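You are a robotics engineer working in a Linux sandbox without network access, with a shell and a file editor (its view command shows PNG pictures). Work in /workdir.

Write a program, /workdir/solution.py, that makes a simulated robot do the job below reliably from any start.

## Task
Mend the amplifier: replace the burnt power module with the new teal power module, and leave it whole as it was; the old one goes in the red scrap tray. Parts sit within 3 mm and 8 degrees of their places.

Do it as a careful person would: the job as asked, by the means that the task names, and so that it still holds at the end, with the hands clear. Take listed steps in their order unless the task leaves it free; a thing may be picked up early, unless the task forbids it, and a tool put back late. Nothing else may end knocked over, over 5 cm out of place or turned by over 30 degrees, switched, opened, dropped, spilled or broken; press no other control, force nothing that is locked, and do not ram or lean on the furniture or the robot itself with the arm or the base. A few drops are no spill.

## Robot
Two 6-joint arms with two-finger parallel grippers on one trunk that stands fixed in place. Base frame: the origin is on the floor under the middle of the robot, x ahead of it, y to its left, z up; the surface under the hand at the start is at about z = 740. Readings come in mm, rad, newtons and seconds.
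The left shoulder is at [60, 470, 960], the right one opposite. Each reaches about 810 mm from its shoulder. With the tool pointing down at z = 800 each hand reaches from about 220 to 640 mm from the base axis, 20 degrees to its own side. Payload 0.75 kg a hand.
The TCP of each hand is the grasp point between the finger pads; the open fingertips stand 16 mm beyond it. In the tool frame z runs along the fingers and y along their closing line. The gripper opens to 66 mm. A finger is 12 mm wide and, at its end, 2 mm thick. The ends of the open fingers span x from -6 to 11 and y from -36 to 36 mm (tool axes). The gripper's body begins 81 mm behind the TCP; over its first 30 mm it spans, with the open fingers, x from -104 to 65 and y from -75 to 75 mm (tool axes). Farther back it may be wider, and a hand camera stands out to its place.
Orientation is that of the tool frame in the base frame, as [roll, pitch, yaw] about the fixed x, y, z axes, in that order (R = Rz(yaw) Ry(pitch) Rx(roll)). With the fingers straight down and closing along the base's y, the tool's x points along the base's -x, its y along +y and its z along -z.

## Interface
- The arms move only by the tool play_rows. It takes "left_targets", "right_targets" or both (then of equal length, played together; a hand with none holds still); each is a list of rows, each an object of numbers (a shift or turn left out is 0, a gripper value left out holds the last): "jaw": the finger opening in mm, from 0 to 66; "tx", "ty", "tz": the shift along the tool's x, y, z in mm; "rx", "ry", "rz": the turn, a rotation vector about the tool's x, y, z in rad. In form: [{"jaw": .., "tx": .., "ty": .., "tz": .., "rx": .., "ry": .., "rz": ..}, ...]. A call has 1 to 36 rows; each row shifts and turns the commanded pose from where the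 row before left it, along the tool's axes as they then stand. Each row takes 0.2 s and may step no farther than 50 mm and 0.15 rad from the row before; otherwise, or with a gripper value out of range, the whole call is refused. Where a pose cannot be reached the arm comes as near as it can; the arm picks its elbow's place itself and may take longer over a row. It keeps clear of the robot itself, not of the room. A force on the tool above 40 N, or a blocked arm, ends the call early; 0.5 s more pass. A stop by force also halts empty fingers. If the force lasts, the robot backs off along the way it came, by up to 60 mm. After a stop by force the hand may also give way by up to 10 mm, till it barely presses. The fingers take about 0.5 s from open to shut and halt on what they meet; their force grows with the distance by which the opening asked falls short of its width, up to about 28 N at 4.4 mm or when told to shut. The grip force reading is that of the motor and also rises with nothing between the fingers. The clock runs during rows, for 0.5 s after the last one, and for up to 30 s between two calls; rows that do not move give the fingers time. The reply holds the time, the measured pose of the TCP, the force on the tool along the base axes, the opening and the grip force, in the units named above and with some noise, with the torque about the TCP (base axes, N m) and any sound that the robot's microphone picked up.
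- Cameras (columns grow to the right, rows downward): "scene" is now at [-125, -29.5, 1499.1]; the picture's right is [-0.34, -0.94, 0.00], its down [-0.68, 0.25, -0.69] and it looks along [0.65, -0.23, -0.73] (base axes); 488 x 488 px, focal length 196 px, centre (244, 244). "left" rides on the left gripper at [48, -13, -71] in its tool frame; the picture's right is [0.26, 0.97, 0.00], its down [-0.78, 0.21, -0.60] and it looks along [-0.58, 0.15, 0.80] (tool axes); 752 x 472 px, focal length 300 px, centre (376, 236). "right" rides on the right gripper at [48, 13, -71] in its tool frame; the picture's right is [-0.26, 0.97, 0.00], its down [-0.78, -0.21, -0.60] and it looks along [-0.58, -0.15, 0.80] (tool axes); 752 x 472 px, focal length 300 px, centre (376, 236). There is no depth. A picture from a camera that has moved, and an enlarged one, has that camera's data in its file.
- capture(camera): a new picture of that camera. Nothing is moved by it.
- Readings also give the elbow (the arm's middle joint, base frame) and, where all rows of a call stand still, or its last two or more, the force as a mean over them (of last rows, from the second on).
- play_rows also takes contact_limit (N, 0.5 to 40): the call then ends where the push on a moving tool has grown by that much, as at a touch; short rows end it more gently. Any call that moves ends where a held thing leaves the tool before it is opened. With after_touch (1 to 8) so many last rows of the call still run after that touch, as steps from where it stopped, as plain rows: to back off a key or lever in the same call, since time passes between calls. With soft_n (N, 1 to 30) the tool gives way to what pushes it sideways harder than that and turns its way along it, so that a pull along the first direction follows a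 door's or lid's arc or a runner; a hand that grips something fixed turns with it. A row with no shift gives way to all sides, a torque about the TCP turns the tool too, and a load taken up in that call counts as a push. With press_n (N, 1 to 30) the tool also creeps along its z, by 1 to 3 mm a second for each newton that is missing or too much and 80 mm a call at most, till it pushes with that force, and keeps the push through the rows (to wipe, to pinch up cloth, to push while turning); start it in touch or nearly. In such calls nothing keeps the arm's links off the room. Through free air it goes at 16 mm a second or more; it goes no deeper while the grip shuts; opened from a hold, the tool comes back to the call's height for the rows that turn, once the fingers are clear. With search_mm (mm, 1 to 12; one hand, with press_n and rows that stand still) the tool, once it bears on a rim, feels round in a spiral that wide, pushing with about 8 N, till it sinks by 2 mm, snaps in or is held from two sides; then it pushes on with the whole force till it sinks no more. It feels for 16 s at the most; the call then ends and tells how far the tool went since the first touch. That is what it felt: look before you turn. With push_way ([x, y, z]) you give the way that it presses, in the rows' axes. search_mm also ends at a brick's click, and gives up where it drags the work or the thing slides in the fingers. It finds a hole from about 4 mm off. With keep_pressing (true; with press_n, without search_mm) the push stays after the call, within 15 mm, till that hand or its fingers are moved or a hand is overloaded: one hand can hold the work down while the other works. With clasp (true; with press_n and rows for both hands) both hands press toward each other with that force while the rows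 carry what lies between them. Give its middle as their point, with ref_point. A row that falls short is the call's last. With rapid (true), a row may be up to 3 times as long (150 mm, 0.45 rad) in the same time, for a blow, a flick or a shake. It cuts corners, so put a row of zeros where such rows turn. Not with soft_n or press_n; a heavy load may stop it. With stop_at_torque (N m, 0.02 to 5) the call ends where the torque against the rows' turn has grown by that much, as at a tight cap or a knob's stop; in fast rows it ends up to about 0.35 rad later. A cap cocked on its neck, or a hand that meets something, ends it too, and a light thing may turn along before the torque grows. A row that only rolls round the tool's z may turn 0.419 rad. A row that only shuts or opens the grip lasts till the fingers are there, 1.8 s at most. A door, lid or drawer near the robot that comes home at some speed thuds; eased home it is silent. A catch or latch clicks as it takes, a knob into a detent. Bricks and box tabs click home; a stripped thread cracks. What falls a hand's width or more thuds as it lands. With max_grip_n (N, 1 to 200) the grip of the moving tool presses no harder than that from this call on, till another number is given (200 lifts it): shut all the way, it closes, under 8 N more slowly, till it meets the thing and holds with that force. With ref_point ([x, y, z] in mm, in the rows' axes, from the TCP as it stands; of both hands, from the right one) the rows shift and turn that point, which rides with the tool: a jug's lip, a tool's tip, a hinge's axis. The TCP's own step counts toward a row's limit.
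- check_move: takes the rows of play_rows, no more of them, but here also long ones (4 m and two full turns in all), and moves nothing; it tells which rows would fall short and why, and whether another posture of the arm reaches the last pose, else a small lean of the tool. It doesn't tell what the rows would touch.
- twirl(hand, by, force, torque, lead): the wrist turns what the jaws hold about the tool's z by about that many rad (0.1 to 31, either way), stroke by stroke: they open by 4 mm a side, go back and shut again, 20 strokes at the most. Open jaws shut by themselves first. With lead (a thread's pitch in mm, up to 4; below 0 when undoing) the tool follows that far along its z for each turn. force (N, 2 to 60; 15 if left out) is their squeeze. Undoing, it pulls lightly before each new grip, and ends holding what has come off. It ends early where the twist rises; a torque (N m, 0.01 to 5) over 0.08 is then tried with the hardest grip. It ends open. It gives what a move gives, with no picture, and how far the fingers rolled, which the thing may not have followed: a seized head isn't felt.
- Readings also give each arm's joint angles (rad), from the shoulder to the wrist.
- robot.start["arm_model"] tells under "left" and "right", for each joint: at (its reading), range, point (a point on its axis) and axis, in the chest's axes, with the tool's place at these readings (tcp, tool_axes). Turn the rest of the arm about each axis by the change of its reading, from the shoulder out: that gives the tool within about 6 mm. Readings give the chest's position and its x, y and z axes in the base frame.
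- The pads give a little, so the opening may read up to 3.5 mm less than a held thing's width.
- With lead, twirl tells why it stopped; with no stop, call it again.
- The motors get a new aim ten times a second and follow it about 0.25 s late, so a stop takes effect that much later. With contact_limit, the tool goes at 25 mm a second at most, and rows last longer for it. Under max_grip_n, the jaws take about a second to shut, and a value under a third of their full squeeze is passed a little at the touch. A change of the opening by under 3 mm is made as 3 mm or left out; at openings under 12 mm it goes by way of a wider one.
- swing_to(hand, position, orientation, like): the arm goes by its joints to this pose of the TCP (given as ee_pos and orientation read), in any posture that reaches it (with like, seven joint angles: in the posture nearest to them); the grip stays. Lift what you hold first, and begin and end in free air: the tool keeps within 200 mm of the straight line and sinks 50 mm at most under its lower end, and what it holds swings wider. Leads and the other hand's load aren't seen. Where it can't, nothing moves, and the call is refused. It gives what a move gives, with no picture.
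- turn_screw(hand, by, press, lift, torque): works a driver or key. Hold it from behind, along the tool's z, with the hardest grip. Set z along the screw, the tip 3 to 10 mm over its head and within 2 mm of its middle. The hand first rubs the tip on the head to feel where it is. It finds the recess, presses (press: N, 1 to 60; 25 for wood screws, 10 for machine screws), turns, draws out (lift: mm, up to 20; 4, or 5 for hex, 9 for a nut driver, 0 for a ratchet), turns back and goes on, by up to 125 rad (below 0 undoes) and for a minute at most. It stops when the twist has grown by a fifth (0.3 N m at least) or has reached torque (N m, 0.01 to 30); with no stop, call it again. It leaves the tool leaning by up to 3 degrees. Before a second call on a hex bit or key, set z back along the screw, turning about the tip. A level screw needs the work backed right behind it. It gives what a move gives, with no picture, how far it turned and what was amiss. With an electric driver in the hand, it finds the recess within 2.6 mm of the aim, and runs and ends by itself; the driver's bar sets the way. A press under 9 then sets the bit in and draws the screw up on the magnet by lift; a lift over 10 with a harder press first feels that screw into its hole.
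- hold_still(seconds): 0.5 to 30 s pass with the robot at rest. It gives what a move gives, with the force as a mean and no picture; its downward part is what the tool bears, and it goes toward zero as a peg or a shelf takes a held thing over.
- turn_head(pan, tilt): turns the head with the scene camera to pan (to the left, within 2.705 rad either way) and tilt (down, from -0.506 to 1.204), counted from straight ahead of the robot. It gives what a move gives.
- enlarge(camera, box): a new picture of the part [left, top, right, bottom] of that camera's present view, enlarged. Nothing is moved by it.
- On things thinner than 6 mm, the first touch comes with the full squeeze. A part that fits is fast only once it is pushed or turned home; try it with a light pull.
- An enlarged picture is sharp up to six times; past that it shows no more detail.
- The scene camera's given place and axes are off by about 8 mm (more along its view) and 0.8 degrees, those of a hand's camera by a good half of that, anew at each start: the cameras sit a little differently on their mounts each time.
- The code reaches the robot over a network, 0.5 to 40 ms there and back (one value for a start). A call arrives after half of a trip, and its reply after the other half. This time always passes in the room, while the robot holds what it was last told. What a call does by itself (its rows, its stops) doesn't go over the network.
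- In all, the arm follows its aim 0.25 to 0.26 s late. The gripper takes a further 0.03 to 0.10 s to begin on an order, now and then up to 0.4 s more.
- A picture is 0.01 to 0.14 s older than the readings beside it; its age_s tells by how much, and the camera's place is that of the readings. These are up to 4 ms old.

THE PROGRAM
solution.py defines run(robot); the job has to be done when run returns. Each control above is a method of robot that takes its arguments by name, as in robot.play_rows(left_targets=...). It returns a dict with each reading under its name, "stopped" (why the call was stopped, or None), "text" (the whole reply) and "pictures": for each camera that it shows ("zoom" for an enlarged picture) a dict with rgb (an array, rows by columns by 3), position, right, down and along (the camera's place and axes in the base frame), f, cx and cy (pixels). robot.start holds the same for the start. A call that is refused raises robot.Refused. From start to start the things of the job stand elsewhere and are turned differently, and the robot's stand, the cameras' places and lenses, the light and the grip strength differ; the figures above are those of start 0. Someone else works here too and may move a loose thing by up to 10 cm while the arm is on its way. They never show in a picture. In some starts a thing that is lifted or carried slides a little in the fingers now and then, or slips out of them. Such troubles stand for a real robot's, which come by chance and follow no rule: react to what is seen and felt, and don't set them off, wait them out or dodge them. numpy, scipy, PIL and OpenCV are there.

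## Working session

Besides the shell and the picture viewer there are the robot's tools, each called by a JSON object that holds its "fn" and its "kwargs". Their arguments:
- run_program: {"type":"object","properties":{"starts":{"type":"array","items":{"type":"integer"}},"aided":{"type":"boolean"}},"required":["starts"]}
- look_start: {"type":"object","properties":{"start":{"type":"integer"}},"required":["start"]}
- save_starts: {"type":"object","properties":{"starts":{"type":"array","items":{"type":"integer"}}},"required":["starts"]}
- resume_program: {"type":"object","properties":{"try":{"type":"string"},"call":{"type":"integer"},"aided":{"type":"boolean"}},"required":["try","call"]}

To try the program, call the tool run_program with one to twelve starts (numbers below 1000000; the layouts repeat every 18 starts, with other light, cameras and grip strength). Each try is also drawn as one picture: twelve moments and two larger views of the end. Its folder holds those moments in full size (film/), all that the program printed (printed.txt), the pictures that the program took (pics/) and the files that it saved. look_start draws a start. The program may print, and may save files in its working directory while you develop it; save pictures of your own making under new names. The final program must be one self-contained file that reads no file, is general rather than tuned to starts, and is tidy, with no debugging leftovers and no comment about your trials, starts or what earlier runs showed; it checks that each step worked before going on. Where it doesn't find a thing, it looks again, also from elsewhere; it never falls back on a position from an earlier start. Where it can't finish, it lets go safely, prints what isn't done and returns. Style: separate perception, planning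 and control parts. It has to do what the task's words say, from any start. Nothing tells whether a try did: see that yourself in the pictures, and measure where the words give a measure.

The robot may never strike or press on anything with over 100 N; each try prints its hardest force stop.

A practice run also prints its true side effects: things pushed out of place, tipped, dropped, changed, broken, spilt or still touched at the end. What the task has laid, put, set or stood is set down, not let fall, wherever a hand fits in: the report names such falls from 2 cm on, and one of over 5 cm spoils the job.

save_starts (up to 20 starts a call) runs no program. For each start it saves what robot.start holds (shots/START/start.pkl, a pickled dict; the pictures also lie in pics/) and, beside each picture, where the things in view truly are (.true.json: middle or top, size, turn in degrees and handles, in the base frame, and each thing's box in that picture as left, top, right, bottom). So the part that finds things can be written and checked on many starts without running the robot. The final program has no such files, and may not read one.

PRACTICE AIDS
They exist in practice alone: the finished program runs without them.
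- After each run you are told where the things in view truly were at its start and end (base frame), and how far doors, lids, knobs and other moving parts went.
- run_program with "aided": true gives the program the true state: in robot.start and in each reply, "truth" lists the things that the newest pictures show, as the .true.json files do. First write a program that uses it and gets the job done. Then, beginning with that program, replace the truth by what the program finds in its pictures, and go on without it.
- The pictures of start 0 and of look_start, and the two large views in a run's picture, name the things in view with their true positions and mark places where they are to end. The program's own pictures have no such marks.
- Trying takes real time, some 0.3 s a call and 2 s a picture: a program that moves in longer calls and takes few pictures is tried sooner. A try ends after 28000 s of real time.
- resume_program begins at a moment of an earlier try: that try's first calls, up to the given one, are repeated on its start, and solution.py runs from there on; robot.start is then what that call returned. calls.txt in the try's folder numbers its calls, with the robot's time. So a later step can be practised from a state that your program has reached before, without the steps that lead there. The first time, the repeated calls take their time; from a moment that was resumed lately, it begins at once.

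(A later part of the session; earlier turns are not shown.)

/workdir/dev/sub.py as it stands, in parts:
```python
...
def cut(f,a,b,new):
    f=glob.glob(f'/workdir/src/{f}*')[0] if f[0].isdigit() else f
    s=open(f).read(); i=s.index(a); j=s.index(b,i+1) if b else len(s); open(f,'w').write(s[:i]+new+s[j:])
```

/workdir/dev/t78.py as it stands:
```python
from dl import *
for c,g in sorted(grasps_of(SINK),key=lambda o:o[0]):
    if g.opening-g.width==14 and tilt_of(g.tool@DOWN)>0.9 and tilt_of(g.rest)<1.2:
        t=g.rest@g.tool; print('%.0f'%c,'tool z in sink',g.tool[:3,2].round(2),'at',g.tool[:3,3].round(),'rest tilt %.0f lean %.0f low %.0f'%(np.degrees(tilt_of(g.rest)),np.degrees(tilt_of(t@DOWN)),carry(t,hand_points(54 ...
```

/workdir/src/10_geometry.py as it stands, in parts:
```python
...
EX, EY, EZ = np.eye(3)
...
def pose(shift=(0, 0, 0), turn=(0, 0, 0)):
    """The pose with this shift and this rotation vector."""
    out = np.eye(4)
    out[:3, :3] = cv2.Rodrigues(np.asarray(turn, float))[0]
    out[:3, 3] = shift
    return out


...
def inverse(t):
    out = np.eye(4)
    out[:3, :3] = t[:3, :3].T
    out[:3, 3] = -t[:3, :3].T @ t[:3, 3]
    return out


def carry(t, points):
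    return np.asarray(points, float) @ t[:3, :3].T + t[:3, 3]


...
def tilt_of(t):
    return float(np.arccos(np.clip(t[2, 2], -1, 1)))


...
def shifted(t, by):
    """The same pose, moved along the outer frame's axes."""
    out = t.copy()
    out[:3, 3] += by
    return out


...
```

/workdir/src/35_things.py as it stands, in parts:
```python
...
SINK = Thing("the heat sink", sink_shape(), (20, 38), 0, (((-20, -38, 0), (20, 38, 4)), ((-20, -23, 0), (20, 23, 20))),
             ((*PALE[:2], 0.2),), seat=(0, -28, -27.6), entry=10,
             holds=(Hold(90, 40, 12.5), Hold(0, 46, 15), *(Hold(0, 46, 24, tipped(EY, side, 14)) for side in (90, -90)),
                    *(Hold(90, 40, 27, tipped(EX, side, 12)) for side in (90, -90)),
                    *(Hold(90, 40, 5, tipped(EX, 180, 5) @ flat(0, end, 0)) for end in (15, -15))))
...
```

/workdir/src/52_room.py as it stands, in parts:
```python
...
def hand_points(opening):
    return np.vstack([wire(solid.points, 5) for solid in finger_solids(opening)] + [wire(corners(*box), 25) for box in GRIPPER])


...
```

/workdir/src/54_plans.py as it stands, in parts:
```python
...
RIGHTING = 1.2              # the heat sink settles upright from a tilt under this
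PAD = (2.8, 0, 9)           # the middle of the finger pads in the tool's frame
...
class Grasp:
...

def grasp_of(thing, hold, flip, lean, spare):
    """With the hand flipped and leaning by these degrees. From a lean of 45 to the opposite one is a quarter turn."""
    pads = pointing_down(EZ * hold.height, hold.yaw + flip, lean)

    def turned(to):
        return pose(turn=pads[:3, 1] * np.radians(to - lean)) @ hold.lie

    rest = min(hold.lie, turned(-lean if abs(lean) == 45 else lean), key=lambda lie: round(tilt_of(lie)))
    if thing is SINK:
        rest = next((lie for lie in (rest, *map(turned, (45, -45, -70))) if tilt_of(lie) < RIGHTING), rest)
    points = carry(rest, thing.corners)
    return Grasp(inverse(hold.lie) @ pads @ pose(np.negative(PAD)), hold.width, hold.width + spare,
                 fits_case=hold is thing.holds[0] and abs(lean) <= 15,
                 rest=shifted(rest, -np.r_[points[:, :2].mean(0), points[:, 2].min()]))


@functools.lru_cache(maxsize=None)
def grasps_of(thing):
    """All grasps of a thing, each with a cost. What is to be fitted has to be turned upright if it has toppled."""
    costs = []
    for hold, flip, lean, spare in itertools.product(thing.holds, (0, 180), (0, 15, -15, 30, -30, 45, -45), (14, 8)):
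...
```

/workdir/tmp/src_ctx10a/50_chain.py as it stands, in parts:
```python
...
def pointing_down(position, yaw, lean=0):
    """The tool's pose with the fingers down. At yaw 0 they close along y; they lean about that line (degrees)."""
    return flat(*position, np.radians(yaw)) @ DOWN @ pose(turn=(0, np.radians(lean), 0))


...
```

```bash
cd /workdir; cat src/52* src/60* src/70*
```

```text
# ---------------------------------------------------------------------------
# Planning: what stands where
# ---------------------------------------------------------------------------

FIXTURES = (((-500, -900, 0), (1200, 900, TABLE)),      # the table
            ((-500, -900, 0), (170, 900, 833)),         # the robot's platform
            ((-500, -900, 0), (1200, -645, 1500)))      # the wall
GRIPPER = (((-30, -75, -111), (30, 75, -81)), ((-104, -26, -130), (65, 26, -81)),
           ((35, -32, -95), (65, 32, -60)), ((-45, -45, -220), (45, 45, -111)))
PARTS = (LID, SINK, OLD, NEW)


def wire(points, pitch):
    """Points along the edges of the convex body with these corners."""
    edges = {pair for face in ConvexHull(points).simplices for pair in itertools.combinations(sorted(face), 2)}
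    out = np.vstack([np.linspace(points[a], points[b], int(np.linalg.norm(points[a] - points[b]) / pitch) + 2)
                     for a, b in edges])
    return out[np.unique(np.round(out / pitch * 2), axis=0, return_index=True)[1]]


@functools.lru_cache(maxsize=None)
def hand_points(opening):
    return np.vstack([wire(solid.points, 5) for solid in finger_solids(opening)] + [wire(corners(*box), 25) for box in GRIPPER])


@functools.lru_cache(maxsize=None)
def body_points(thing):
    return np.vstack([wire(corners(*box), 5) for box in thing.boxes])


def box_distance(points, low, high):
    out = np.maximum(low - points, points - high)
    return (np.linalg.norm(np.maximum(out, 0), axis=1) + np.minimum(out.max(1), 0)).min()


class Room:
    """The last known poses of the things."""

    def __init__(self):
        self.poses = {}
        self.backdrops = []     # as (pose, box)

    def add_backdrop(self, first, last):
        """A board that leans back from the line between these two points of the table."""
        along = last - first
        at = flat(*first, TABLE, np.arctan2(-along[0], along[1])) @ pose(turn=(0, np.radians(18), 0))
        self.backdrops.append((at, ((0, -10, 0), (100, np.linalg.norm(along) + 10, 290))))

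    def is_home(self, part, mm=4, degrees=6):
        return part in self.poses and is_near(self.poses[part], part.seated(self.poses[CASE]), mm, degrees)

    def is_aside(self, part):
        """Whether it lies level, outside the case and free of the other things."""
        at = self.poses[part]
        return tilt_of(at) < 0.08 and not self.is_in(part, CASE) and self.clearance(carry(at, body_points(part)), part, False) > 8

    def can_lie(self, part, at):
        """Whether in this pose it would neither hang in the air nor be sunk into something."""
        return -7 < self.clearance(carry(at, body_points(part)), part) < 10

    def is_in(self, thing, vessel):
        x, y, z = (inverse(self.poses[vessel]) @ self.poses[thing])[:3, 3]
        return abs(x) < vessel.half[0] and abs(y) < vessel.half[1] and z < 15

    def update(self, thing, at):
        """Note a pose, as a level one if it is nearly so; what is fitted to the thing has moved with it."""
        at = level(at) if tilt_of(at) < 0.08 else at
        if thing is LID and self.is_home(LID) and abs(at[2, 3] - self.poses[LID][2, 3]) < 5:
            self.update(CASE, at @ inverse(LID.seated(np.eye(4))))
        elif thing is CASE:
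            self.poses.update({part: part.seated(at) for part in PARTS if self.is_home(part)})
        self.poses[thing] = at

    def clearance(self, points, but=None, fixtures=True):
        boxes = [(at, box) for thing, at in self.poses.items() if thing is not but for box in thing.boxes]
        if fixtures:
            boxes += [(np.eye(4), box) for box in FIXTURES] + self.backdrops
        return min(box_distance(carry(inverse(at), points), *box) for at, box in boxes)

    def skyline(self):
        return max([RIM] + [carry(at, thing.corners)[:, 2].max() for thing, at in self.poses.items()])


# ---------------------------------------------------------------------------
# Control: one arm
# ---------------------------------------------------------------------------

SHOULDER = 1
SLACK = np.radians([0.08, 0, 0.15, 0.08, 0.08, 0.1])         # how far a moving joint trails its aim
SHOULDER_LAG = {1: np.radians([0.05, -0.4]), -1: np.radians([-1.5, -2.8])}   # likewise, near and far
SAG = np.radians([0, 0, -0.45, 0, 0.05, 0])
NEAR_AND_FAR = (290, 560)
STIFFNESS = np.array([200, 260, 330, 80, 100, 30]) * 1e3     # N mm / rad
FINE = spread((0.5, 0.5, 2.0), (0.7, 0.7, 0.4))              # how near a hand has to get to its goal
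FAIR = spread((1.5, 1.5, 3), 1.0)


def rows_through(poses):
    """The rows that lead from the first of these poses through the others."""
    return [dict(zip(("tx", "ty", "tz", "rx", "ry", "rz"), six(inverse(here) @ there).tolist()))
            for here, there in zip(poses, poses[1:])]


class Arm:
    """Moves a hand along straight lines. The joints are soft and stick, so each is aimed beyond
    its goal by the lag that it has shown when moving that way."""

    def __init__(self, robot, side):
        self.robot, self.side = robot, side
        self.chain = Chain(robot.start["arm_model"][side], np.round(robot.start["chest position"]))
        self.offsets = np.zeros(6)      # true joint angles less the read ones
        self.way = np.ones(6)
        self.trim = {1: np.zeros(6), -1: np.zeros(6)}
        self.sounds = []
        self._note(robot.start)
        self.aim = self.angles.copy()

    def _note(self, reply):
        def reading(name):
            return np.array(reply[f"{self.side}_{name}"], float)

        self.read_pose = pose(reading("ee_pos"), Rotation.from_euler("xyz", reading("orientation")).as_rotvec())
        self.angles = reading("joint angles")[self.chain.moving]
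        self.angles = self.angles_at(self.read_pose)
        self.opening, self.force = float(reading("gripper_width")), reading("contact_force")
        self.stopped = reply["stopped"] or next((key for key in reply if "out of reach" in key), None)
        if reply.get("heard"):
            self.sounds.append(str(reply["heard"]))

    def angles_at(self, read_pose):
        angles = self.chain.solve(read_pose, self.angles)
        return self.angles if angles is None else angles

    @property
    def tool(self):
        return self.chain.forward(self.angles + self.offsets)[0]

    def _usual_lag(self, angles):
        reach = np.linalg.norm((self.chain.forward(angles)[0][:3, 3] - self.chain.points[SHOULDER])[:2])
        lag = SLACK * self.way + SAG
        lag[SHOULDER] = np.interp(reach, NEAR_AND_FAR, SHOULDER_LAG[self.way[SHOULDER]])
        return lag

    def _aim_for(self, angles, before):
        change = angles - before
        self.way = np.where(np.abs(change) > 5e-4, np.sign(change), self.way)
        return angles + self._usual_lag(angles) + self.trim[self.way[SHOULDER]]

    def _learn(self, gain):
        seen = np.clip(self.aim - self.angles - self._usual_lag(self.angles), -0.04, 0.04)
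        change = gain * (seen - self.trim[self.way[SHOULDER]])
        self.trim[self.way[SHOULDER]] += change
        self.trim[-self.way[SHOULDER]] += np.where(np.arange(6) == SHOULDER, 0, change)

    def _send(self, aims, rest=0):
        """Play these joint aims, one a row."""
        poses = [self.chain.forward(self.aim)[0]]
        for there in (self.chain.forward(aim)[0] for aim in aims):
            size = gap(there, poses[-1])
            poses += between(poses[-1], there, int(max(np.linalg.norm(size[:3]) / 48, np.linalg.norm(size[3:]) / 0.145)) + 1)
        rows = rows_through(poses) + [{}] * rest
        for first in range(0, len(rows), 36):
            self._note(self.robot.play_rows(**{f"{self.side}_targets": rows[first:first + 36]}))
            if self.stopped:
                self.aim = self.angles.copy()
                raise Trouble(self.stopped)
        self.aim = aims[-1]

    def can_follow(self, goals):
        """Asks the robot whether the hand gets through these poses, and a little nearer to its body than the last."""
        aims = [self.chain.solve(goal, self.chain.at) for goal in (*goals, shifted(goals[-1], (-3, 0, -4)))]
        if any(aim is None for aim in aims):
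            return False
        poses = [self.chain.forward(aim)[0] for aim in (self.aim, *(aims - self.offsets))]
        return "fall short" not in self.robot.check_move(**{f"{self.side}_targets": rows_through(poses)})["text"]

    def anchor(self):
        """Make the commanded pose a known one; the hand has to be in free air."""
        goal = self.chain.forward(self.aim)[0]
        like = np.zeros(7)
        like[self.chain.moving] = self.aim
        with contextlib.suppress(self.robot.Refused):
            self._note(self.robot.swing_to(
                hand=self.side, position=goal[:3, 3].tolist(), like=like.tolist(),
                orientation=Rotation.from_matrix(goal[:3, :3]).as_euler("xyz").tolist()))

    def glide(self, *goals, pace=30, free=True):
        """Go through these poses along straight lines, by `pace` mm a row."""
        aims, here, angles = [], self.tool, self.angles
        for goal in goals:
            size = gap(goal, here)
            count = int(max(np.linalg.norm(size[:3]), np.linalg.norm(size[3:]) * 250) / pace) + 1
            for step in between(here, goal, count):
                ahead = self.chain.solve(step, angles + self.offsets)
                if ahead is None:
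                    raise Trouble("a pose is out of the arm's reach")
                aims.append(self._aim_for(ahead - self.offsets, angles))
                angles = ahead - self.offsets
            here = goal
        self._send(aims, rest=1)
        if free:
            self._learn(0.7)

    def nudge(self, goal, within=FINE, free=True):
        """One small correction, which spares the shoulder a change of direction where it can."""
        tool, jacobian = self.chain.forward(self.angles + self.offsets)
        miss, jacobian = gap(goal, tool) / within, jacobian / within[:, None]
        change = np.linalg.solve(jacobian, miss)
        if change[SHOULDER] * self.way[SHOULDER] < 0:
            jacobian[:, SHOULDER] = 0
            without = np.linalg.lstsq(jacobian, miss, rcond=None)[0]
            if np.abs(miss - jacobian @ without).max() < 0.8:
                change = without
        self._send([self._aim_for(self.angles + change, self.angles)], rest=1)
        if free:
            self._learn(0.45)

    def settle(self, goal, within=FINE, tries=8):
        """Correct till the hand is at the goal; tells whether it got there."""
        for _ in range(tries):
            if self.is_at(goal, within):
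                return True
            self.nudge(goal, within)
        return self.is_at(goal, within)

    def lean(self, goal, force):
        """Aim at the goal and add a force straight up (down, if below 0) on what stops the hand."""
        tool, jacobian = self.chain.forward(self.angles + self.offsets)
        angles = self.angles + np.linalg.solve(jacobian, gap(goal, tool))
        heading = np.linalg.solve(jacobian, np.r_[EZ * 10 * np.sign(force), 0, 0, 0])
        self._send([self._aim_for(angles, angles - heading) + jacobian[2] * force / STIFFNESS], rest=1)

    def relax(self):
        """Stop pushing: the shoulder's friction then holds the hand where it is."""
        aims = [self._aim_for(self.angles, self.angles - way * 0.01 * np.eye(6)[SHOULDER]) for way in (-1, 1)]
        self._send([np.mean(aims, 0) - SLACK * self.way])

    def is_at(self, goal, within):
        return bool(np.all(np.abs(gap(goal, self.tool)) < within))

    def heard(self, sound):
        return any(sound in words for words in self.sounds)

    def jaws(self, opening):
        self._note(self.robot.play_rows(**{f"{self.side}_targets": [{"jaw": float(opening)}]}))


# ---------------------------------------------------------------------------
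# Control: a hand with its camera and its load
# ---------------------------------------------------------------------------

class Hand:
    def __init__(self, robot, side, room):
        self.arm = Arm(robot, side)
        self.eye = Eye(robot, self.arm)
        self.chain, self.room = self.arm.chain, room
        self.held = self.grasp = self.origin = None     # the held thing, how it is held and where it was taken
        self.grip = np.eye(4)       # the held thing's pose in the tool's frame

    @property
    def load(self):
        """The held thing's pose in the room."""
        return self.arm.tool @ self.grip

    @property
    def points(self):
        points = hand_points(round(self.arm.opening))
        return np.vstack([points, carry(self.grip, wire(self.held.corners, 20))]) if self.held else points

    def travel(self, goal):
        route = plan_route(self.room, self.chain, self.points, self.arm.tool, goal)
        if route is None:
            raise Trouble("there is no free way for the hand")
        self.arm.glide(*route)

    def can_go(self, first, *then):
        route = plan_route(self.room, self.chain, self.points, self.arm.tool, first)
        return route is not None and self.arm.can_follow([*route, *then])

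    def choose_grasp(self, thing):
        at = self.room.poses[thing]
        for grasp in plan_grasps(self.room, self.chain, thing):
            if self.can_go(at @ grasp.tool @ BACK, at @ grasp.tool):
                return grasp
        raise Trouble(f"the fingers cannot get at {thing.name}")

    def first_reachable(self, places):
        """The first of these poses in which the held thing can be set down."""
        for at in places:
            tool = at @ inverse(self.grip)
            points = hand_points(self.grasp.opening)
            if (all(is_workable(self.room, self.chain, points, end, 2) for end in (raised(tool, 4), tool @ BACK))
                    and self.can_go(raised(tool, 25), tool)):
                return at
        raise Trouble(f"there is no place within reach for {self.held.name}")

    def look(self, thing, at=None):
        """A view in which all else that is known hides the thing; a close one if its pose is given."""
        view = self.eye.look(None if at is None else carry(at, 1.4 * thing.corners + np.sign(thing.corners) * 8))
        view.hide(self.room.poses, but=thing)
        if self.held and self.held is not thing:
            view.hide({self.held: self.load})
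        return view

    def calibrate_camera(self):
        views = []
        for opening in (30, 66):
            self.arm.jaws(opening)
            views.append((self.eye.look().picture, self.arm.opening))
        return self.eye.fit_mount(views)

    def calibrate_joints(self, thing, at, stations):
        """Look at a thing of known height from these poses in its frame; gives its pose."""
        sightings, height = [], at[2, 3]
        self.arm.offsets = np.zeros(6)
        for station in stations:
            if is_workable(self.room, self.chain, self.points, at @ station, 10):
                self.travel(at @ station)
                seen = self.look(thing).spot(thing, at, slack=spread(4, 1) if sightings else spread(12, 2.5))
                if seen is not None:
                    sightings.append((self.arm.angles, inverse(self.arm.tool) @ seen))
                    self.arm.offsets, at, miss = fit_offsets(self.chain, sightings, height)
        if len(sightings) < 3 or miss > 4:
            self.arm.offsets = np.zeros(6)
            raise Trouble(f"{thing.name} was not seen at one place from several sides")
        return at

    def confirm(self, thing, mm=10, degrees=12, slack=None):
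        """Take a close look at a thing that should be where it was."""
        was = self.room.poses[thing]
        at = self.look(thing, was).spot(thing, was, 0, slack)
        if at is not None:
            self.room.update(thing, at)
        if at is None or not is_near(at, was, mm, degrees):
            raise Trouble(f"{thing.name} is no longer seen where it was")
        return self.room.poses[thing]

    @property
    def is_holding(self):
        return self.held is not None and self.arm.opening > self.grasp.width - 6

    def check_grip(self):
        """See how the held thing sits in the fingers; it may have slid towards their tips."""
        if not self.is_holding:
            raise Trouble(f"{self.held.name} has left the fingers")
        axes = np.abs(self.grip[:3, :3]).T
        play = spread(axes @ (2, 0.5, 2), axes @ (1, 4, 1))
        view, fits = self.look(self.held, self.load), []
        for slide in (0, 5, 10, 15):
            guess = self.arm.tool @ pose((0, 0, slide)) @ self.grip
            fits.append(view.locate(self.held, guess, play, 2 * play + spread(1, 1)))
            if fits[-1].share > CERTAIN:
                break
        fit = max(fits, key=lambda fit: fit.share)
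        if fit.share < SURE:
            raise Trouble(f"{self.held.name} is not seen in the fingers")
        self.grip = inverse(self.arm.tool) @ fit.pose

    def close_on(self, thing, grasp):
        self.arm.jaws(grasp.opening)
        self.travel(self.room.poses[thing] @ grasp.tool @ BACK)
        goal = self.confirm(thing) @ grasp.tool
        self.arm.settle(goal @ BACK, FAIR)
        self.arm.glide(goal, pace=10)
        self.arm.settle(goal)
        at = self.confirm(thing, 5, 8)
        self.arm.settle(at @ grasp.tool)
        self.grasp, self.grip = grasp, inverse(self.arm.tool) @ at
        self.arm.jaws(0)
        if not -4.5 < self.arm.opening - grasp.width < 2:
            raise Trouble(f"the fingers did not close on {thing.name}")
        self.held, self.origin = thing, self.room.poses.pop(thing)

    def drag(self, start, shift):
        """Slide a thing along under the shut fingertips."""
        self.arm.jaws(0)
        self.travel(raised(start, 20))
        self.arm.settle(raised(start, 20), FAIR)
        self.arm.glide(raised(start, 5), pace=6)
        for share in (0, 0, *np.linspace(0, 1, 9)):
            self.arm.lean(shifted(start, shift * share - EZ * 3), -5)
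        self.arm.glide(raised(self.arm.tool, 25), pace=10)

    def unplug(self, limit=24):
        """Pull harder by degrees till the held thing comes loose."""
        start = self.arm.tool
        self.arm.sounds.clear()
        for force in range(3, limit + 1, 3):
            self.arm.lean(start, force)
            if self.arm.heard("pop") or self.arm.tool[2, 3] > start[2, 3] + 8:
                return
        raise Trouble(f"{self.held.name} does not come loose")

    def lift(self, start):
        self.arm.glide(raised(start, 25), cruising(self.room, self.points, raised(start, 40)), pace=10)
        self.check_grip()

    def lower_onto(self, at):
        goal = at @ inverse(self.grip)
        self.arm.settle(raised(goal, 20), FAIR)
        self.arm.glide(raised(goal, 5), pace=6)
        for force in (2, 5, 8):
            self.arm.lean(goal, -force)
        if self.load[2, 3] > at[2, 3] + 9:
            raise Trouble(f"something lies under {self.held.name}")
        self.let_go()

    def set_down(self):
        """Lower the load right where it is till it rests on something, and let go."""
        start, drop = self.arm.tool, 0
        while start[2, 3] - self.arm.tool[2, 3] > drop - 5.5:
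            drop += 3
            self.arm.lean(raised(start, -drop), -2)
        self.let_go()

    def push_home(self, seat):
        """Feed the held thing down into its seat: steer till it has entered, and press harder while
        it does not move. Tells whether it went in."""
        self.arm.sounds.clear()
        force, steer, height = 1, np.zeros(3), self.load[2, 3] - seat[2, 3]
        while force < (32 if height < self.held.entry - 3 else 20):
            self.arm.lean(shifted(seat, steer + EZ * max(height - 3, 0)) @ inverse(self.grip), -force)
            if self.arm.heard("snap"):
                return True
            off = (self.load - seat)[:3, 3]
            force, height = force + 3 * (height - off[2] < 0.8), off[2]
            if height > self.held.entry - 3:
                steer[:2] = np.clip(steer[:2] - 0.7 * off[:2], -3, 3)
        return force >= 32

    def let_go(self):
        self.arm.relax()
        self.room.poses[self.held], self.held = self.load, None
        self.back_off()

    def back_off(self):
        self.arm.jaws(self.grasp.opening)
        self.grasp = None
        self.arm.glide(self.arm.tool @ BACK, pace=12)
```

```bash
cd /workdir; cat dev/sub.py; cat > tmp/ed.py <<'EOF'
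from sub import *
cut('54','def grasp_of(thing','@functools.lru_cache(maxsize=None)\ndef grasps_of','''def grasp_of(thing, hold, flip, lean, spare):
    """With the hand flipped and leaning by these degrees. From a lean of 45 to the opposite one is a quarter turn."""
    pads = pointing_down(EZ * hold.height, hold.yaw + flip, lean)
    tool = inverse(hold.lie) @ pads @ pose(np.negative(PAD))

    def turned(to):
        lie = pose(turn=pads[:3, 1] * np.radians(to - lean)) @ hold.lie
        points = carry(lie, thing.corners)
        return shifted(lie, -np.r_[points[:, :2].mean(0), points[:, 2].min()])

    def is_righted(lie):
        return tilt_of(lie) < RIGHTING and carry(lie @ tool, hand_points(hold.width + spare))[:, 2].min() > 2

    rest = min(turned(lean), turned(-lean if abs(lean) == 45 else lean), key=lambda lie: round(tilt_of(lie)))
    if thing is SINK:
        rest = next(filter(is_righted, (rest, turned(45), turned(-45), turned(-70))), rest)
    return Grasp(tool, hold.width, hold.width + spare, fits_case=hold is thing.holds[0] and abs(lean) <= 15, rest=rest)


''')
EOF
PYTHONPATH=$PYTHONPATH:dev:. python3 tmp/ed.py; sed -n 60,90p src/54*; PYTHONPATH=$PYTHONPATH:dev:. python3 dev/t78.py
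```

```text
import glob
def sub(f,a,b):
    f=glob.glob(f'/workdir/src/{f}*')[0] if f[0].isdigit() else f
    s=open(f).read(); assert s.count(a)==1,(f,s.count(a),a); open(f,'w').write(s.replace(a,b))
def cut(f,a,b,new):
    f=glob.glob(f'/workdir/src/{f}*')[0] if f[0].isdigit() else f
    s=open(f).read(); i=s.index(a); j=s.index(b,i+1) if b else len(s); open(f,'w').write(s[:i]+new+s[j:])
    """Tool poses from which the hand camera sees a place, `back` mm short of it."""
    for height, yaw in itertools.product((75, 130), (90, 45, 0, 135, -45)):
        tool = cruising(room, points, pointing_down(at[:3, 3] + EZ * height, yaw) @ pose((back, 0, 0)))
        if is_workable(room, chain, points, tool, 15):
            yield tool


def grasp_of(thing, hold, flip, lean, spare):
    """With the hand flipped and leaning by these degrees. From a lean of 45 to the opposite one is a quarter turn."""
    pads = pointing_down(EZ * hold.height, hold.yaw + flip, lean)
    tool = inverse(hold.lie) @ pads @ pose(np.negative(PAD))

    def turned(to):
        lie = pose(turn=pads[:3, 1] * np.radians(to - lean)) @ hold.lie
        points = carry(lie, thing.corners)
        return shifted(lie, -np.r_[points[:, :2].mean(0), points[:, 2].min()])

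    def is_righted(lie):
        return tilt_of(lie) < RIGHTING and carry(lie @ tool, hand_points(hold.width + spare))[:, 2].min() > 2

    rest = min(turned(lean), turned(-lean if abs(lean) == 45 else lean), key=lambda lie: round(tilt_of(lie)))
    if thing is SINK:
        rest = next(filter(is_righted, (rest, turned(45), turned(-45), turned(-70))), rest)
    return Grasp(tool, hold.width, hold.width + spare, fits_case=hold is thing.holds[0] and abs(lean) <= 15, rest=rest)


@functools.lru_cache(maxsize=None)
def grasps_of(thing):
    """All grasps of a thing, each with a cost. What is to be fitted has to be turned upright if it has toppled."""
    costs = []
    for hold, flip, lean, spare in itertools.product(thing.holds, (0, 180), (0, 15, -15, 30, -30, 45, -45), (14, 8)):
41 tool z in sink [ 0.87  0.   -0.5 ] at [-16.   0.  21.] rest tilt 15 lean 45 low 12
41 tool z in sink [-0.87  0.   -0.5 ] at [19.  0. 16.] rest tilt 15 lean 45 low 9
41 tool z in sink [ 0.   -0.87 -0.5 ] at [-0. 24. 14.] rest tilt 15 lean 45 low 13
41 tool z in sink [-0.    0.87 -0.5 ] at [  0. -21.  19.] rest tilt 15 lean 45 low 16
60 tool z in sink [ 0.97  0.   -0.26] at [-18.   0.  19.] rest tilt 30 lean 45 low 18
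60 tool z in sink [-0.97  0.   -0.26] at [19.  0. 14.] rest tilt 30 lean 45 low 15
60 tool z in sink [ 0.   -0.97 -0.26] at [ 0. 24. 12.] rest tilt 30 lean 45 low 25
60 tool z in sink [-0.    0.97 -0.26] at [  0. -23.  17.] rest tilt 30 lean 45 low 28
79 tool z in sink [ 1.  0. -0.] at [-19.   0.  17.] rest tilt 45 lean 45 low 22
79 tool z in sink [-1.  0. -0.] at [19.  0. 11.] rest tilt 45 lean 45 low 19
79 tool z in sink [ 0. -1. -0.] at [ 0. 24.  9.] rest tilt 45 lean 45 low 34
79 tool z in sink [ 0.  1. -0.] at [  0. -24.  15.] rest tilt 45 lean 45 low 37
102 tool z in sink [0.   0.87 0.5 ] at [ -0. -24.  10.] rest tilt 50 lean 70 low 13
112 tool z in sink [0.97 0.   0.26] at [-19.   0.  14.] rest tilt 60 lean 45 low 24
112 tool z in sink [-0.97  0.    0.26] at [18.  0.  9.] rest tilt 60 lean 45 low 21
112 tool z in sink [-0.   -0.97  0.26] at [ 0. 23.  7.] rest tilt 60 lean 45 low 40
112 tool z in sink [0.   0.97 0.26] at [  0. -24.  12.] rest tilt 60 lean 45 low 43
136 tool z in sink [0.   0.71 0.71] at [ -0. -23.   8.] rest tilt 65 lean 70 low 18
136 tool z in sink [-0.    0.71  0.71] at [  0. -23.   1.] rest tilt 65 lean 70 low 15
221 tool z in sink [ 0.87  0.   -0.5 ] at [-19.  -0.  16.] rest tilt 15 lean 45 low 9
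221 tool z in sink [-0.87 -0.   -0.5 ] at [16.  0. 21.] rest tilt 15 lean 45 low 12
221 tool z in sink [ 0.   -0.87 -0.5 ] at [-0. 21. 19.] rest tilt 15 lean 45 low 16
221 tool z in sink [-0.    0.87 -0.5 ] at [  0. -24.  14.] rest tilt 15 lean 45 low 13
240 tool z in sink [ 0.97  0.   -0.26] at [-19.   0.  14.] rest tilt 30 lean 45 low 15
240 tool z in sink [-0.97 -0.   -0.26] at [18.  0. 19.] rest tilt 30 lean 45 low 18
240 tool z in sink [ 0.   -0.97 -0.26] at [-0. 23. 17.] rest tilt 30 lean 45 low 28
240 tool z in sink [-0.    0.97 -0.26] at [ -0. -24.  12.] rest tilt 30 lean 45 low 25
259 tool z in sink [ 1.  0. -0.] at [-19.   0.  11.] rest tilt 45 lean 45 low 19
259 tool z in sink [-1.  0. -0.] at [19.  0. 17.] rest tilt 45 lean 45 low 22
259 tool z in sink [ 0. -1. -0.] at [-0. 24. 15.] rest tilt 45 lean 45 low 37
259 tool z in sink [ 0.  1. -0.] at [ -0. -24.   9.] rest tilt 45 lean 45 low 34
282 tool z in sink [-0.   -0.87  0.5 ] at [ 0. 24. 10.] rest tilt 50 lean 70 low 13
292 tool z in sink [ 0.97 -0.    0.26] at [-18.   0.   9.] rest tilt 60 lean 45 low 21
292 tool z in sink [-0.97  0.    0.26] at [19.  0. 14.] rest tilt 60 lean 45 low 24
292 tool z in sink [-0.   -0.97  0.26] at [-0. 24. 12.] rest tilt 60 lean 45 low 43
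292 tool z in sink [0.   0.97 0.26] at [ -0. -23.   7.] rest tilt 60 lean 45 low 40
316 tool z in sink [-0.   -0.71  0.71] at [ 0. 23.  8.] rest tilt 65 lean 70 low 18
316 tool z in sink [ 0.   -0.71  0.71] at [-0. 23.  1.] rest tilt 65 lean 70 low 15
```

```bash
cd /workdir; python3 build.py; cat build.py; cat dev/x3.py dev/x7.py; cat dev/S.sh
```

```text
import glob,sys,os
src=''.join(open(f).read().rstrip('\n')+'\n\n\n' for f in sorted(glob.glob('/workdir/src/*.py'))).rstrip('\n')+'\n'
if 'clean' not in sys.argv:
    if os.environ.get('EXTRA'): src+=open(os.environ['EXTRA']).read()
    src+=open('/workdir/dev/harness.py').read()
    if len(sys.argv)>2: src+=f'\nRESUME=("/workdir/runs/{sys.argv[1]}",{sys.argv[2]})\n'
open('/workdir/solution.py','w').write(src)
# dev only: open the fingers somewhere on the way, to practise the recovery
import os
_DROPS = {}
_travel = Hand.travel
def _drop_travel(self, goal):
    seed = int(abs(self.arm.robot.start["left_ee_pos"][0] * 10))
    if self.held and _DROPS.get(self.held, 0) < _WANT.get(self.held, 0) and tilt_of(self.load) < 0.3 and self.grasp.fits_case:
        k = _DROPS[self.held] = _DROPS.get(self.held, 0) + 1
        rng = np.random.default_rng([seed, k, PARTS.index(self.held)])
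        route = [self.arm.tool] + plan_route(self.room, self.chain, self.points, self.arm.tool, goal)
        steps = [s for a, b in zip(route, route[1:]) for s in between(a, b, int(np.linalg.norm((a - b)[:3, 3]) / 15) + 1)]
        self.arm.glide(*steps[:rng.integers(1, len(steps) + 1)], pace=60)
        self.arm.jaws(self.grasp.width + 6); self.arm.jaws(self.grasp.width + 6); self.arm.glide(raised(self.arm.tool, 25)); self.arm.jaws(0)
        log("DROP", self.held.name, _p(self.load)); print("DROP", self.held.name, k)
        raise Trouble("dropped")
    return _travel(self, goal)
Hand.travel = _drop_travel
_WANT = {NEW: 1}
# dev only: let one thing fall early on its way, take views of it, and stop
_WHAT = "WHAT"
_travel = Hand.travel
class _Done(BaseException): pass
def _drop_travel(self, goal):
    job = Dbg.job
    if self.held is not globals()[_WHAT]:
        return _travel(self, goal)
    rng = np.random.default_rng([int(abs(job.robot.start["left_ee_pos"][0] * 10)), int(abs(job.robot.start["left_ee_pos"][1] * 10))])
    route = plan_route(self.room, self.chain, self.points, self.arm.tool, goal)
    steps = [s for a, b in zip([self.arm.tool] + route, route) for s in between(a, b, 20)]
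    far = np.cumsum([np.linalg.norm((a - b)[:3, 3]) for a, b in zip([self.arm.tool] + steps, steps)])
    k = min(np.searchsorted(far, rng.uniform(25, 190)), len(steps) - 15)
    self.arm.glide(*steps[3:k:4], steps[k])
    thing, guess = self.held, flat(*self.load[:2, 3], self.held.levels[0], yaw_of(self.load))
    self.arm.jaws(self.grasp.width + 8); self.arm.glide(raised(self.arm.tool, 25)); self.arm.jaws(0)
    log("DROP", _p(self.load)); job.recover()
    out = []
    def keep(v, cam):
        n = Dbg.tape.n; tr = Dbg.tape.truth.get(TRUE[thing.name], (0, None))
        out.append(dict(n=n, cam=cam, thing=thing.name, event=0, guess=guess, place=v.place, mat=v.mat, zoom=False, screens=[([s.points for s in a], b) for a, b in v.screens],
            true=tr[1] if tr[0] == n else None, pic=list(Dbg.tape.tape[n][2]["pictures"].values())[0], poses={k.name: p.copy() for k, p in job.room.poses.items()},
            amptrue=Dbg.tape.truth.get("amplifier", (0, None))[1], fixtures=job.room.fixtures))
    for vp in itertools.islice(filter(self.can_go, plan_viewpoints(self.room, self.chain, self.points, guess, 10 + thing.half[1] / 2)), 4):
        _travel(self, vp); keep(self.eye.look(), "right")
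    _travel(self, RIGHT_LOOKOUTS[0]); keep(job.head.look(), "head")
    pickle.dump(out, open("set.pkl", "wb"))
    job.steps = []; job.persist = lambda *a: False
    raise _Done
Hand.travel = _drop_travel
_jrun = Job.run
def _r(self):
    if _WHAT == "NEW": del self.steps[3]
    try: _jrun(self)
    except _Done: pass
Job.run = _r
#!/bin/bash
# short story of a try: S.sh RUN from [to]
awk -v a=$2 -v b=${3:-9999} '$1>=a && $1<=b' /workdir/runs/$1/log.txt | grep "!!\|DROP\|spot \(new\|burnt\|heat\|lid\)\|close_on\|lower_onto\|set_down\| grip \|push_home\|persist\|Trace\|Error" | sed 's/  */ /g; s/close_on //' | cut -c1-${W:-140}
```

{"fn": "run_program", "kwargs": {"starts": [181,182,183,184,185,186,187,188,189,190,191,192], "aided": true}}

```text
start 181: the program ran to its end; ended at 382 s after 368 calls; force stops 0; side effects: none; picture: runs/045_start181/film.png
truly, at the start (base frame, mm): teal power module middle [530.0, -176.0, 750.0], turned 20.0 degrees; amplifier lid middle [455.0, -30.0, 810.0], turned -90.0 degrees; red scrap tray top [525.0, -300.0, 744.0], turned -90.0 degrees; module carrier middle [385.0, -245.0, 746.0], turned -90.0 degrees; red scrap tray middle [525.0, -300.0, 753.0], turned -90.0 degrees; amplifier middle [449.0, -30.0, 770.0], turned -90.0 degrees; leaflet middle [742.0, -54.0, 873.0], turned -93.0 degrees
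truly, at the end (base frame, mm): teal power module middle [456.0, -58.0, 762.0], turned 91.0 degrees; heat sink middle [456.0, -58.0, 782.0], turned -89.0 degrees; amplifier lid middle [456.0, -30.0, 810.0], turned -89.0 degrees; burnt power module middle [525.0, -296.0, 754.0], turned 90.0 degrees; red scrap tray top [525.0, -300.0, 744.0], turned -90.0 degrees; module carrier middle [385.0, -245.0, 746.0], turned -90.0 degrees; red scrap tray middle [525.0, -300.0, 753.0], turned -90.0 degrees; amplifier middle [450.0, -30.0, 770.0], turned -89.0 degrees
refit the lid: the lid is no longer seen where it was
The amplifier is mended.

start 182: the program ran to its end; ended at 338 s after 310 calls; force stops 0; side effects: none; picture: runs/045_start182/film.png
truly, at the start (base frame, mm): teal power module middle [420.0, -188.0, 750.0], turned -107.0 degrees; amplifier lid middle [405.0, -30.0, 810.0], turned -90.0 degrees; red scrap tray top [475.0, -300.0, 744.0], turned -90.0 degrees; amplifier middle [399.0, -30.0, 770.0], turned -90.0 degrees; module carrier middle [335.0, -245.0, 746.0], turned -90.0 degrees; leaflet middle [655.0, -100.0, 873.0], turned -91.0 degrees; red scrap tray middle [475.0, -300.0, 753.0], turned -90.0 degrees
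truly, at the end (base frame, mm): heat sink middle [407.0, -57.0, 782.0], turned -89.0 degrees; amplifier lid middle [406.0, -29.0, 810.0], turned -89.0 degrees; burnt power module middle [480.0, -301.0, 754.0], turned 90.0 degrees; red scrap tray top [475.0, -300.0, 744.0], turned -90.0 degrees; module carrier middle [335.0, -245.0, 746.0], turned -90.0 degrees; red scrap tray middle [475.0, -300.0, 753.0], turned -90.0 degrees; amplifier middle [400.0, -29.0, 770.0], turned -89.0 degrees
The amplifier is mended.

start 183: the program ran to its end; ended at 318 s after 304 calls; force stops 0; side effects: none; picture: runs/045_start183/film.png
truly, at the start (base frame, mm): teal power module middle [419.0, -162.0, 750.0], turned -146.0 degrees; amplifier lid middle [455.0, -30.0, 810.0], turned -90.0 degrees; red scrap tray top [525.0, -300.0, 744.0], turned -90.0 degrees; amplifier middle [449.0, -30.0, 770.0], turned -90.0 degrees; module carrier middle [385.0, -245.0, 746.0], turned -90.0 degrees; red scrap tray middle [525.0, -300.0, 753.0], turned -90.0 degrees; leaflet middle [750.0, -113.0, 873.0], turned -75.0 degrees
truly, at the end (base frame, mm): heat sink middle [456.0, -57.0, 782.0], turned -90.0 degrees; amplifier lid middle [456.0, -29.0, 810.0], turned -90.0 degrees; burnt power module middle [527.0, -295.0, 754.0], turned 90.0 degrees; red scrap tray top [525.0, -300.0, 744.0], turned -90.0 degrees; module carrier middle [385.0, -245.0, 746.0], turned -90.0 degrees; red scrap tray middle [525.0, -300.0, 753.0], turned -90.0 degrees; amplifier middle [450.0, -29.0, 770.0], turned -90.0 degrees
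The amplifier is mended.

start 184: the program ran to its end; ended at 327 s after 298 calls; force stops 0; side effects: none; picture: runs/045_start184/film.png
truly, at the start (base frame, mm): teal power module middle [288.0, -157.0, 750.0], turned 135.0 degrees; amplifier lid middle [405.0, -30.0, 810.0], turned -90.0 degrees; red scrap tray top [475.0, -300.0, 744.0], turned -90.0 degrees; amplifier middle [399.0, -30.0, 770.0], turned -90.0 degrees; red scrap tray middle [475.0, -300.0, 753.0], turned -90.0 degrees; module carrier middle [335.0, -245.0, 746.0], turned -90.0 degrees; leaflet middle [685.0, -87.0, 873.0], turned -94.0 degrees
truly, at the end (base frame, mm): teal power module middle [406.0, -57.0, 762.0], turned -89.0 degrees; heat sink middle [406.0, -58.0, 782.0], turned -90.0 degrees; amplifier lid middle [406.0, -30.0, 810.0], turned -90.0 degrees; burnt power module middle [477.0, -293.0, 754.0], turned 90.0 degrees; red scrap tray top [475.0, -300.0, 744.0], turned -90.0 degrees; module carrier middle [335.0, -245.0, 746.0], turned -90.0 degrees; red scrap tray middle [475.0, -300.0, 753.0], turned -90.0 degrees; amplifier middle [400.0, -30.0, 770.0], turned -90.0 degrees
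The amplifier is mended.

start 185: the program ran to its end; ended at 350 s after 330 calls; force stops 0; side effects: none; picture: runs/045_start185/film.png
truly, at the start (base frame, mm): teal power module middle [283.0, -154.0, 750.0], turned 26.0 degrees; amplifier lid middle [405.0, -30.0, 810.0], turned -90.0 degrees; red scrap tray top [475.0, -300.0, 744.0], turned -90.0 degrees; amplifier middle [399.0, -30.0, 770.0], turned -90.0 degrees; module carrier middle [335.0, -245.0, 746.0], turned -90.0 degrees; red scrap tray middle [475.0, -300.0, 753.0], turned -90.0 degrees; leaflet middle [703.0, -77.0, 873.0], turned -79.0 degrees
truly, at the end (base frame, mm): heat sink middle [409.0, -55.0, 782.0], turned -88.0 degrees; amplifier lid middle [408.0, -27.0, 810.0], turned -88.0 degrees; burnt power module middle [477.0, -294.0, 754.0], turned 90.0 degrees; red scrap tray top [476.0, -300.0, 744.0], turned -90.0 degrees; module carrier middle [335.0, -245.0, 746.0], turned -90.0 degrees; red scrap tray middle [476.0, -300.0, 753.0], turned -90.0 degrees; amplifier middle [402.0, -27.0, 770.0], turned -88.0 degrees
take off the heat sink: stopped in row 5 (right hand): the held thing left the tool; the commanded pose is now the measured one
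The amplifier is mended.

start 186: the program ran to its end; ended at 366 s after 340 calls; force stops 0; side effects: none; picture: runs/045_start186/film.png
truly, at the start (base frame, mm): teal power module middle [428.0, -198.0, 750.0], turned -10.0 degrees; amplifier lid middle [405.0, -30.0, 810.0], turned -90.0 degrees; red scrap tray top [475.0, -300.0, 744.0], turned -90.0 degrees; amplifier middle [399.0, -30.0, 770.0], turned -90.0 degrees; module carrier middle [335.0, -245.0, 746.0], turned -90.0 degrees; red scrap tray middle [475.0, -300.0, 753.0], turned -90.0 degrees
truly, at the end (base frame, mm): heat sink middle [408.0, -56.0, 782.0], turned -89.0 degrees; amplifier lid middle [408.0, -28.0, 810.0], turned -89.0 degrees; burnt power module middle [476.0, -297.0, 754.0], turned 90.0 degrees; red scrap tray top [475.0, -300.0, 744.0], turned -90.0 degrees; module carrier middle [335.0, -245.0, 746.0], turned -90.0 degrees; red scrap tray middle [475.0, -300.0, 753.0], turned -90.0 degrees; amplifier middle [402.0, -28.0, 770.0], turned -89.0 degrees
refit the heat sink: the heat sink is no longer seen where it was
The amplifier is mended.

start 187: the program ran to its end; ended at 414 s after 376 calls; force stops 0; side effects: none; picture: runs/045_start187/film.png
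truly, at the start (base frame, mm): teal power module middle [340.0, -178.0, 750.0], turned 98.0 degrees; amplifier lid middle [405.0, -30.0, 810.0], turned -90.0 degrees; red scrap tray top [475.0, -300.0, 744.0], turned -90.0 degrees; amplifier middle [399.0, -30.0, 770.0], turned -90.0 degrees; red scrap tray middle [475.0, -300.0, 753.0], turned -90.0 degrees; module carrier middle [290.0, -208.0, 746.0], turned -101.0 degrees; leaflet middle [646.0, -5.0, 873.0], turned -87.0 degrees
truly, at the end (base frame, mm): teal power module middle [406.0, -58.0, 762.0], turned -90.0 degrees; heat sink middle [406.0, -58.0, 782.0], turned -89.0 degrees; amplifier lid middle [406.0, -30.0, 810.0], turned -89.0 degrees; burnt power module middle [475.0, -296.0, 754.0], turned -90.0 degrees; red scrap tray top [475.0, -300.0, 744.0], turned -90.0 degrees; red scrap tray middle [475.0, -300.0, 753.0], turned -90.0 degrees; module carrier middle [290.0, -208.0, 746.0], turned -101.0 degrees; amplifier middle [400.0, -30.0, 770.0], turned -89.0 degrees
put the burnt module in the scrap tray: stopped in row 2 (right hand): the arm was blocked; the commanded pose is now the measured one
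The amplifier is mended.

start 188: the program ran to its end; ended at 330 s after 306 calls; force stops 0; side effects: none; picture: runs/045_start188/film.png
truly, at the start (base frame, mm): teal power module middle [338.0, -309.0, 750.0], turned 79.0 degrees; amplifier lid middle [405.0, -30.0, 810.0], turned -90.0 degrees; red scrap tray top [475.0, -300.0, 744.0], turned -90.0 degrees; amplifier middle [399.0, -30.0, 770.0], turned -90.0 degrees; leaflet middle [627.0, 79.0, 873.0], turned -77.0 degrees; module carrier middle [335.0, -245.0, 746.0], turned -90.0 degrees; red scrap tray middle [475.0, -300.0, 753.0], turned -90.0 degrees
truly, at the end (base frame, mm): teal power module middle [407.0, -57.0, 762.0], turned 91.0 degrees; heat sink middle [407.0, -57.0, 782.0], turned -89.0 degrees; amplifier lid middle [406.0, -29.0, 810.0], turned -89.0 degrees; burnt power module middle [477.0, -296.0, 754.0], turned 90.0 degrees; red scrap tray top [475.0, -300.0, 744.0], turned -90.0 degrees; module carrier middle [335.0, -245.0, 746.0], turned -90.0 degrees; red scrap tray middle [475.0, -300.0, 753.0], turned -90.0 degrees; amplifier middle [400.0, -29.0, 770.0], turned -89.0 degrees
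The amplifier is mended.

start 189: the program ran to its end; ended at 360 s after 381 calls; force stops 5, the hardest at 48 N; side effects: none; picture: runs/045_start189/film.png
truly, at the start (base frame, mm): teal power module middle [314.0, -347.0, 750.0], turned 61.0 degrees; amplifier lid middle [355.0, -30.0, 810.0], turned -90.0 degrees; red scrap tray top [425.0, -300.0, 744.0], turned -90.0 degrees; amplifier middle [349.0, -30.0, 770.0], turned -90.0 degrees; module carrier middle [285.0, -245.0, 746.0], turned -90.0 degrees; red scrap tray middle [425.0, -300.0, 753.0], turned -90.0 degrees; leaflet middle [611.0, 26.0, 873.0], turned -106.0 degrees
truly, at the end (base frame, mm): teal power module middle [314.0, -347.0, 750.0], turned 61.0 degrees; amplifier lid middle [362.0, -25.0, 811.0], turned -91.0 degrees; red scrap tray top [425.0, -300.0, 744.0], turned -90.0 degrees; red scrap tray middle [425.0, -300.0, 753.0], turned -90.0 degrees; module carrier middle [285.0, -245.0, 746.0], turned -90.0 degrees; amplifier middle [356.0, -25.0, 770.0], turned -91.0 degrees
take off the lid: the lid does not come loose
take off the lid: stopped in row 2 (right hand): the force on the tool passed its limit at 40 N (the readings are from after the stop); the commanded pose is now the measured one
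take off the lid: stopped in row 5 (right hand): the arm was blocked; the commanded pose is now the measured one
Not done: take off the lid; take off the heat sink; put the burnt module in the scrap tray; fit the new module; refit the heat sink; refit the lid

start 190: the program ran to its end; ended at 312 s after 290 calls; force stops 0; side effects: none; picture: runs/045_start190/film.png
truly, at the start (base frame, mm): teal power module middle [529.0, -176.0, 750.0], turned -93.0 degrees; amplifier lid middle [455.0, -30.0, 810.0], turned -90.0 degrees; red scrap tray top [525.0, -300.0, 744.0], turned -90.0 degrees; amplifier middle [449.0, -30.0, 770.0], turned -90.0 degrees; module carrier middle [385.0, -245.0, 746.0], turned -90.0 degrees; red scrap tray middle [525.0, -300.0, 753.0], turned -90.0 degrees
truly, at the end (base frame, mm): heat sink middle [457.0, -57.0, 782.0], turned -89.0 degrees; amplifier lid middle [456.0, -29.0, 810.0], turned -89.0 degrees; burnt power module middle [527.0, -295.0, 754.0], turned 90.0 degrees; red scrap tray top [525.0, -300.0, 744.0], turned -90.0 degrees; module carrier middle [385.0, -245.0, 746.0], turned -90.0 degrees; red scrap tray middle [525.0, -300.0, 753.0], turned -90.0 degrees; amplifier middle [450.0, -29.0, 770.0], turned -89.0 degrees
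The amplifier is mended.

start 191: the program ran to its end; ended at 518 s after 420 calls; force stops 0; side effects: none; picture: runs/045_start191/film.png
truly, at the start (base frame, mm): teal power module middle [281.0, -169.0, 750.0], turned 140.0 degrees; amplifier lid middle [355.0, -30.0, 810.0], turned -90.0 degrees; red scrap tray top [425.0, -300.0, 744.0], turned -90.0 degrees; amplifier middle [349.0, -30.0, 770.0], turned -90.0 degrees; red scrap tray middle [425.0, -300.0, 753.0], turned -90.0 degrees; leaflet middle [674.0, -9.0, 873.0], turned -93.0 degrees; module carrier middle [285.0, -245.0, 746.0], turned -90.0 degrees
truly, at the end (base frame, mm): teal power module middle [357.0, -58.0, 762.0], turned 91.0 degrees; heat sink middle [357.0, -58.0, 782.0], turned -89.0 degrees; amplifier lid middle [356.0, -30.0, 810.0], turned -89.0 degrees; burnt power module middle [425.0, -302.0, 754.0], turned 90.0 degrees; red scrap tray top [425.0, -303.0, 744.0], turned -90.0 degrees; red scrap tray middle [425.0, -303.0, 753.0], turned -90.0 degrees; module carrier middle [285.0, -245.0, 746.0], turned -90.0 degrees; amplifier middle [350.0, -30.0, 770.0], turned -89.0 degrees
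take off the heat sink: stopped in row 6 (right hand): the held thing left the tool; the commanded pose is now the measured one
take off the heat sink: the heat sink is no longer seen where it was
take off the heat sink: stopped in row 8 (right hand): the held thing left the tool; the commanded pose is now the measured one
refit the heat sink: the heat sink is no longer seen where it was
The amplifier is mended.

start 192: the program ran to its end; ended at 397 s after 358 calls; force stops 0; side effects: none; picture: runs/045_start192/film.png
truly, at the start (base frame, mm): teal power module middle [289.0, -129.0, 750.0], turned 25.0 degrees; amplifier lid middle [405.0, -30.0, 810.0], turned -90.0 degrees; red scrap tray top [475.0, -300.0, 744.0], turned -90.0 degrees; amplifier middle [399.0, -30.0, 770.0], turned -90.0 degrees; module carrier middle [335.0, -245.0, 746.0], turned -90.0 degrees; red scrap tray middle [475.0, -300.0, 753.0], turned -90.0 degrees; leaflet middle [651.0, -80.0, 873.0], turned -93.0 degrees
truly, at the end (base frame, mm): heat sink middle [407.0, -57.0, 782.0], turned -89.0 degrees; amplifier lid middle [406.0, -29.0, 810.0], turned -89.0 degrees; burnt power module middle [479.0, -296.0, 754.0], turned 90.0 degrees; red scrap tray top [475.0, -300.0, 744.0], turned -90.0 degrees; module carrier middle [335.0, -246.0, 746.0], turned -90.0 degrees; red scrap tray middle [475.0, -300.0, 753.0], turned -90.0 degrees; amplifier middle [400.0, -29.0, 770.0], turned -89.0 degrees
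take off the heat sink: stopped in row 10 (right hand): the held thing left the tool; the commanded pose is now the measured one
The amplifier is mended.
```

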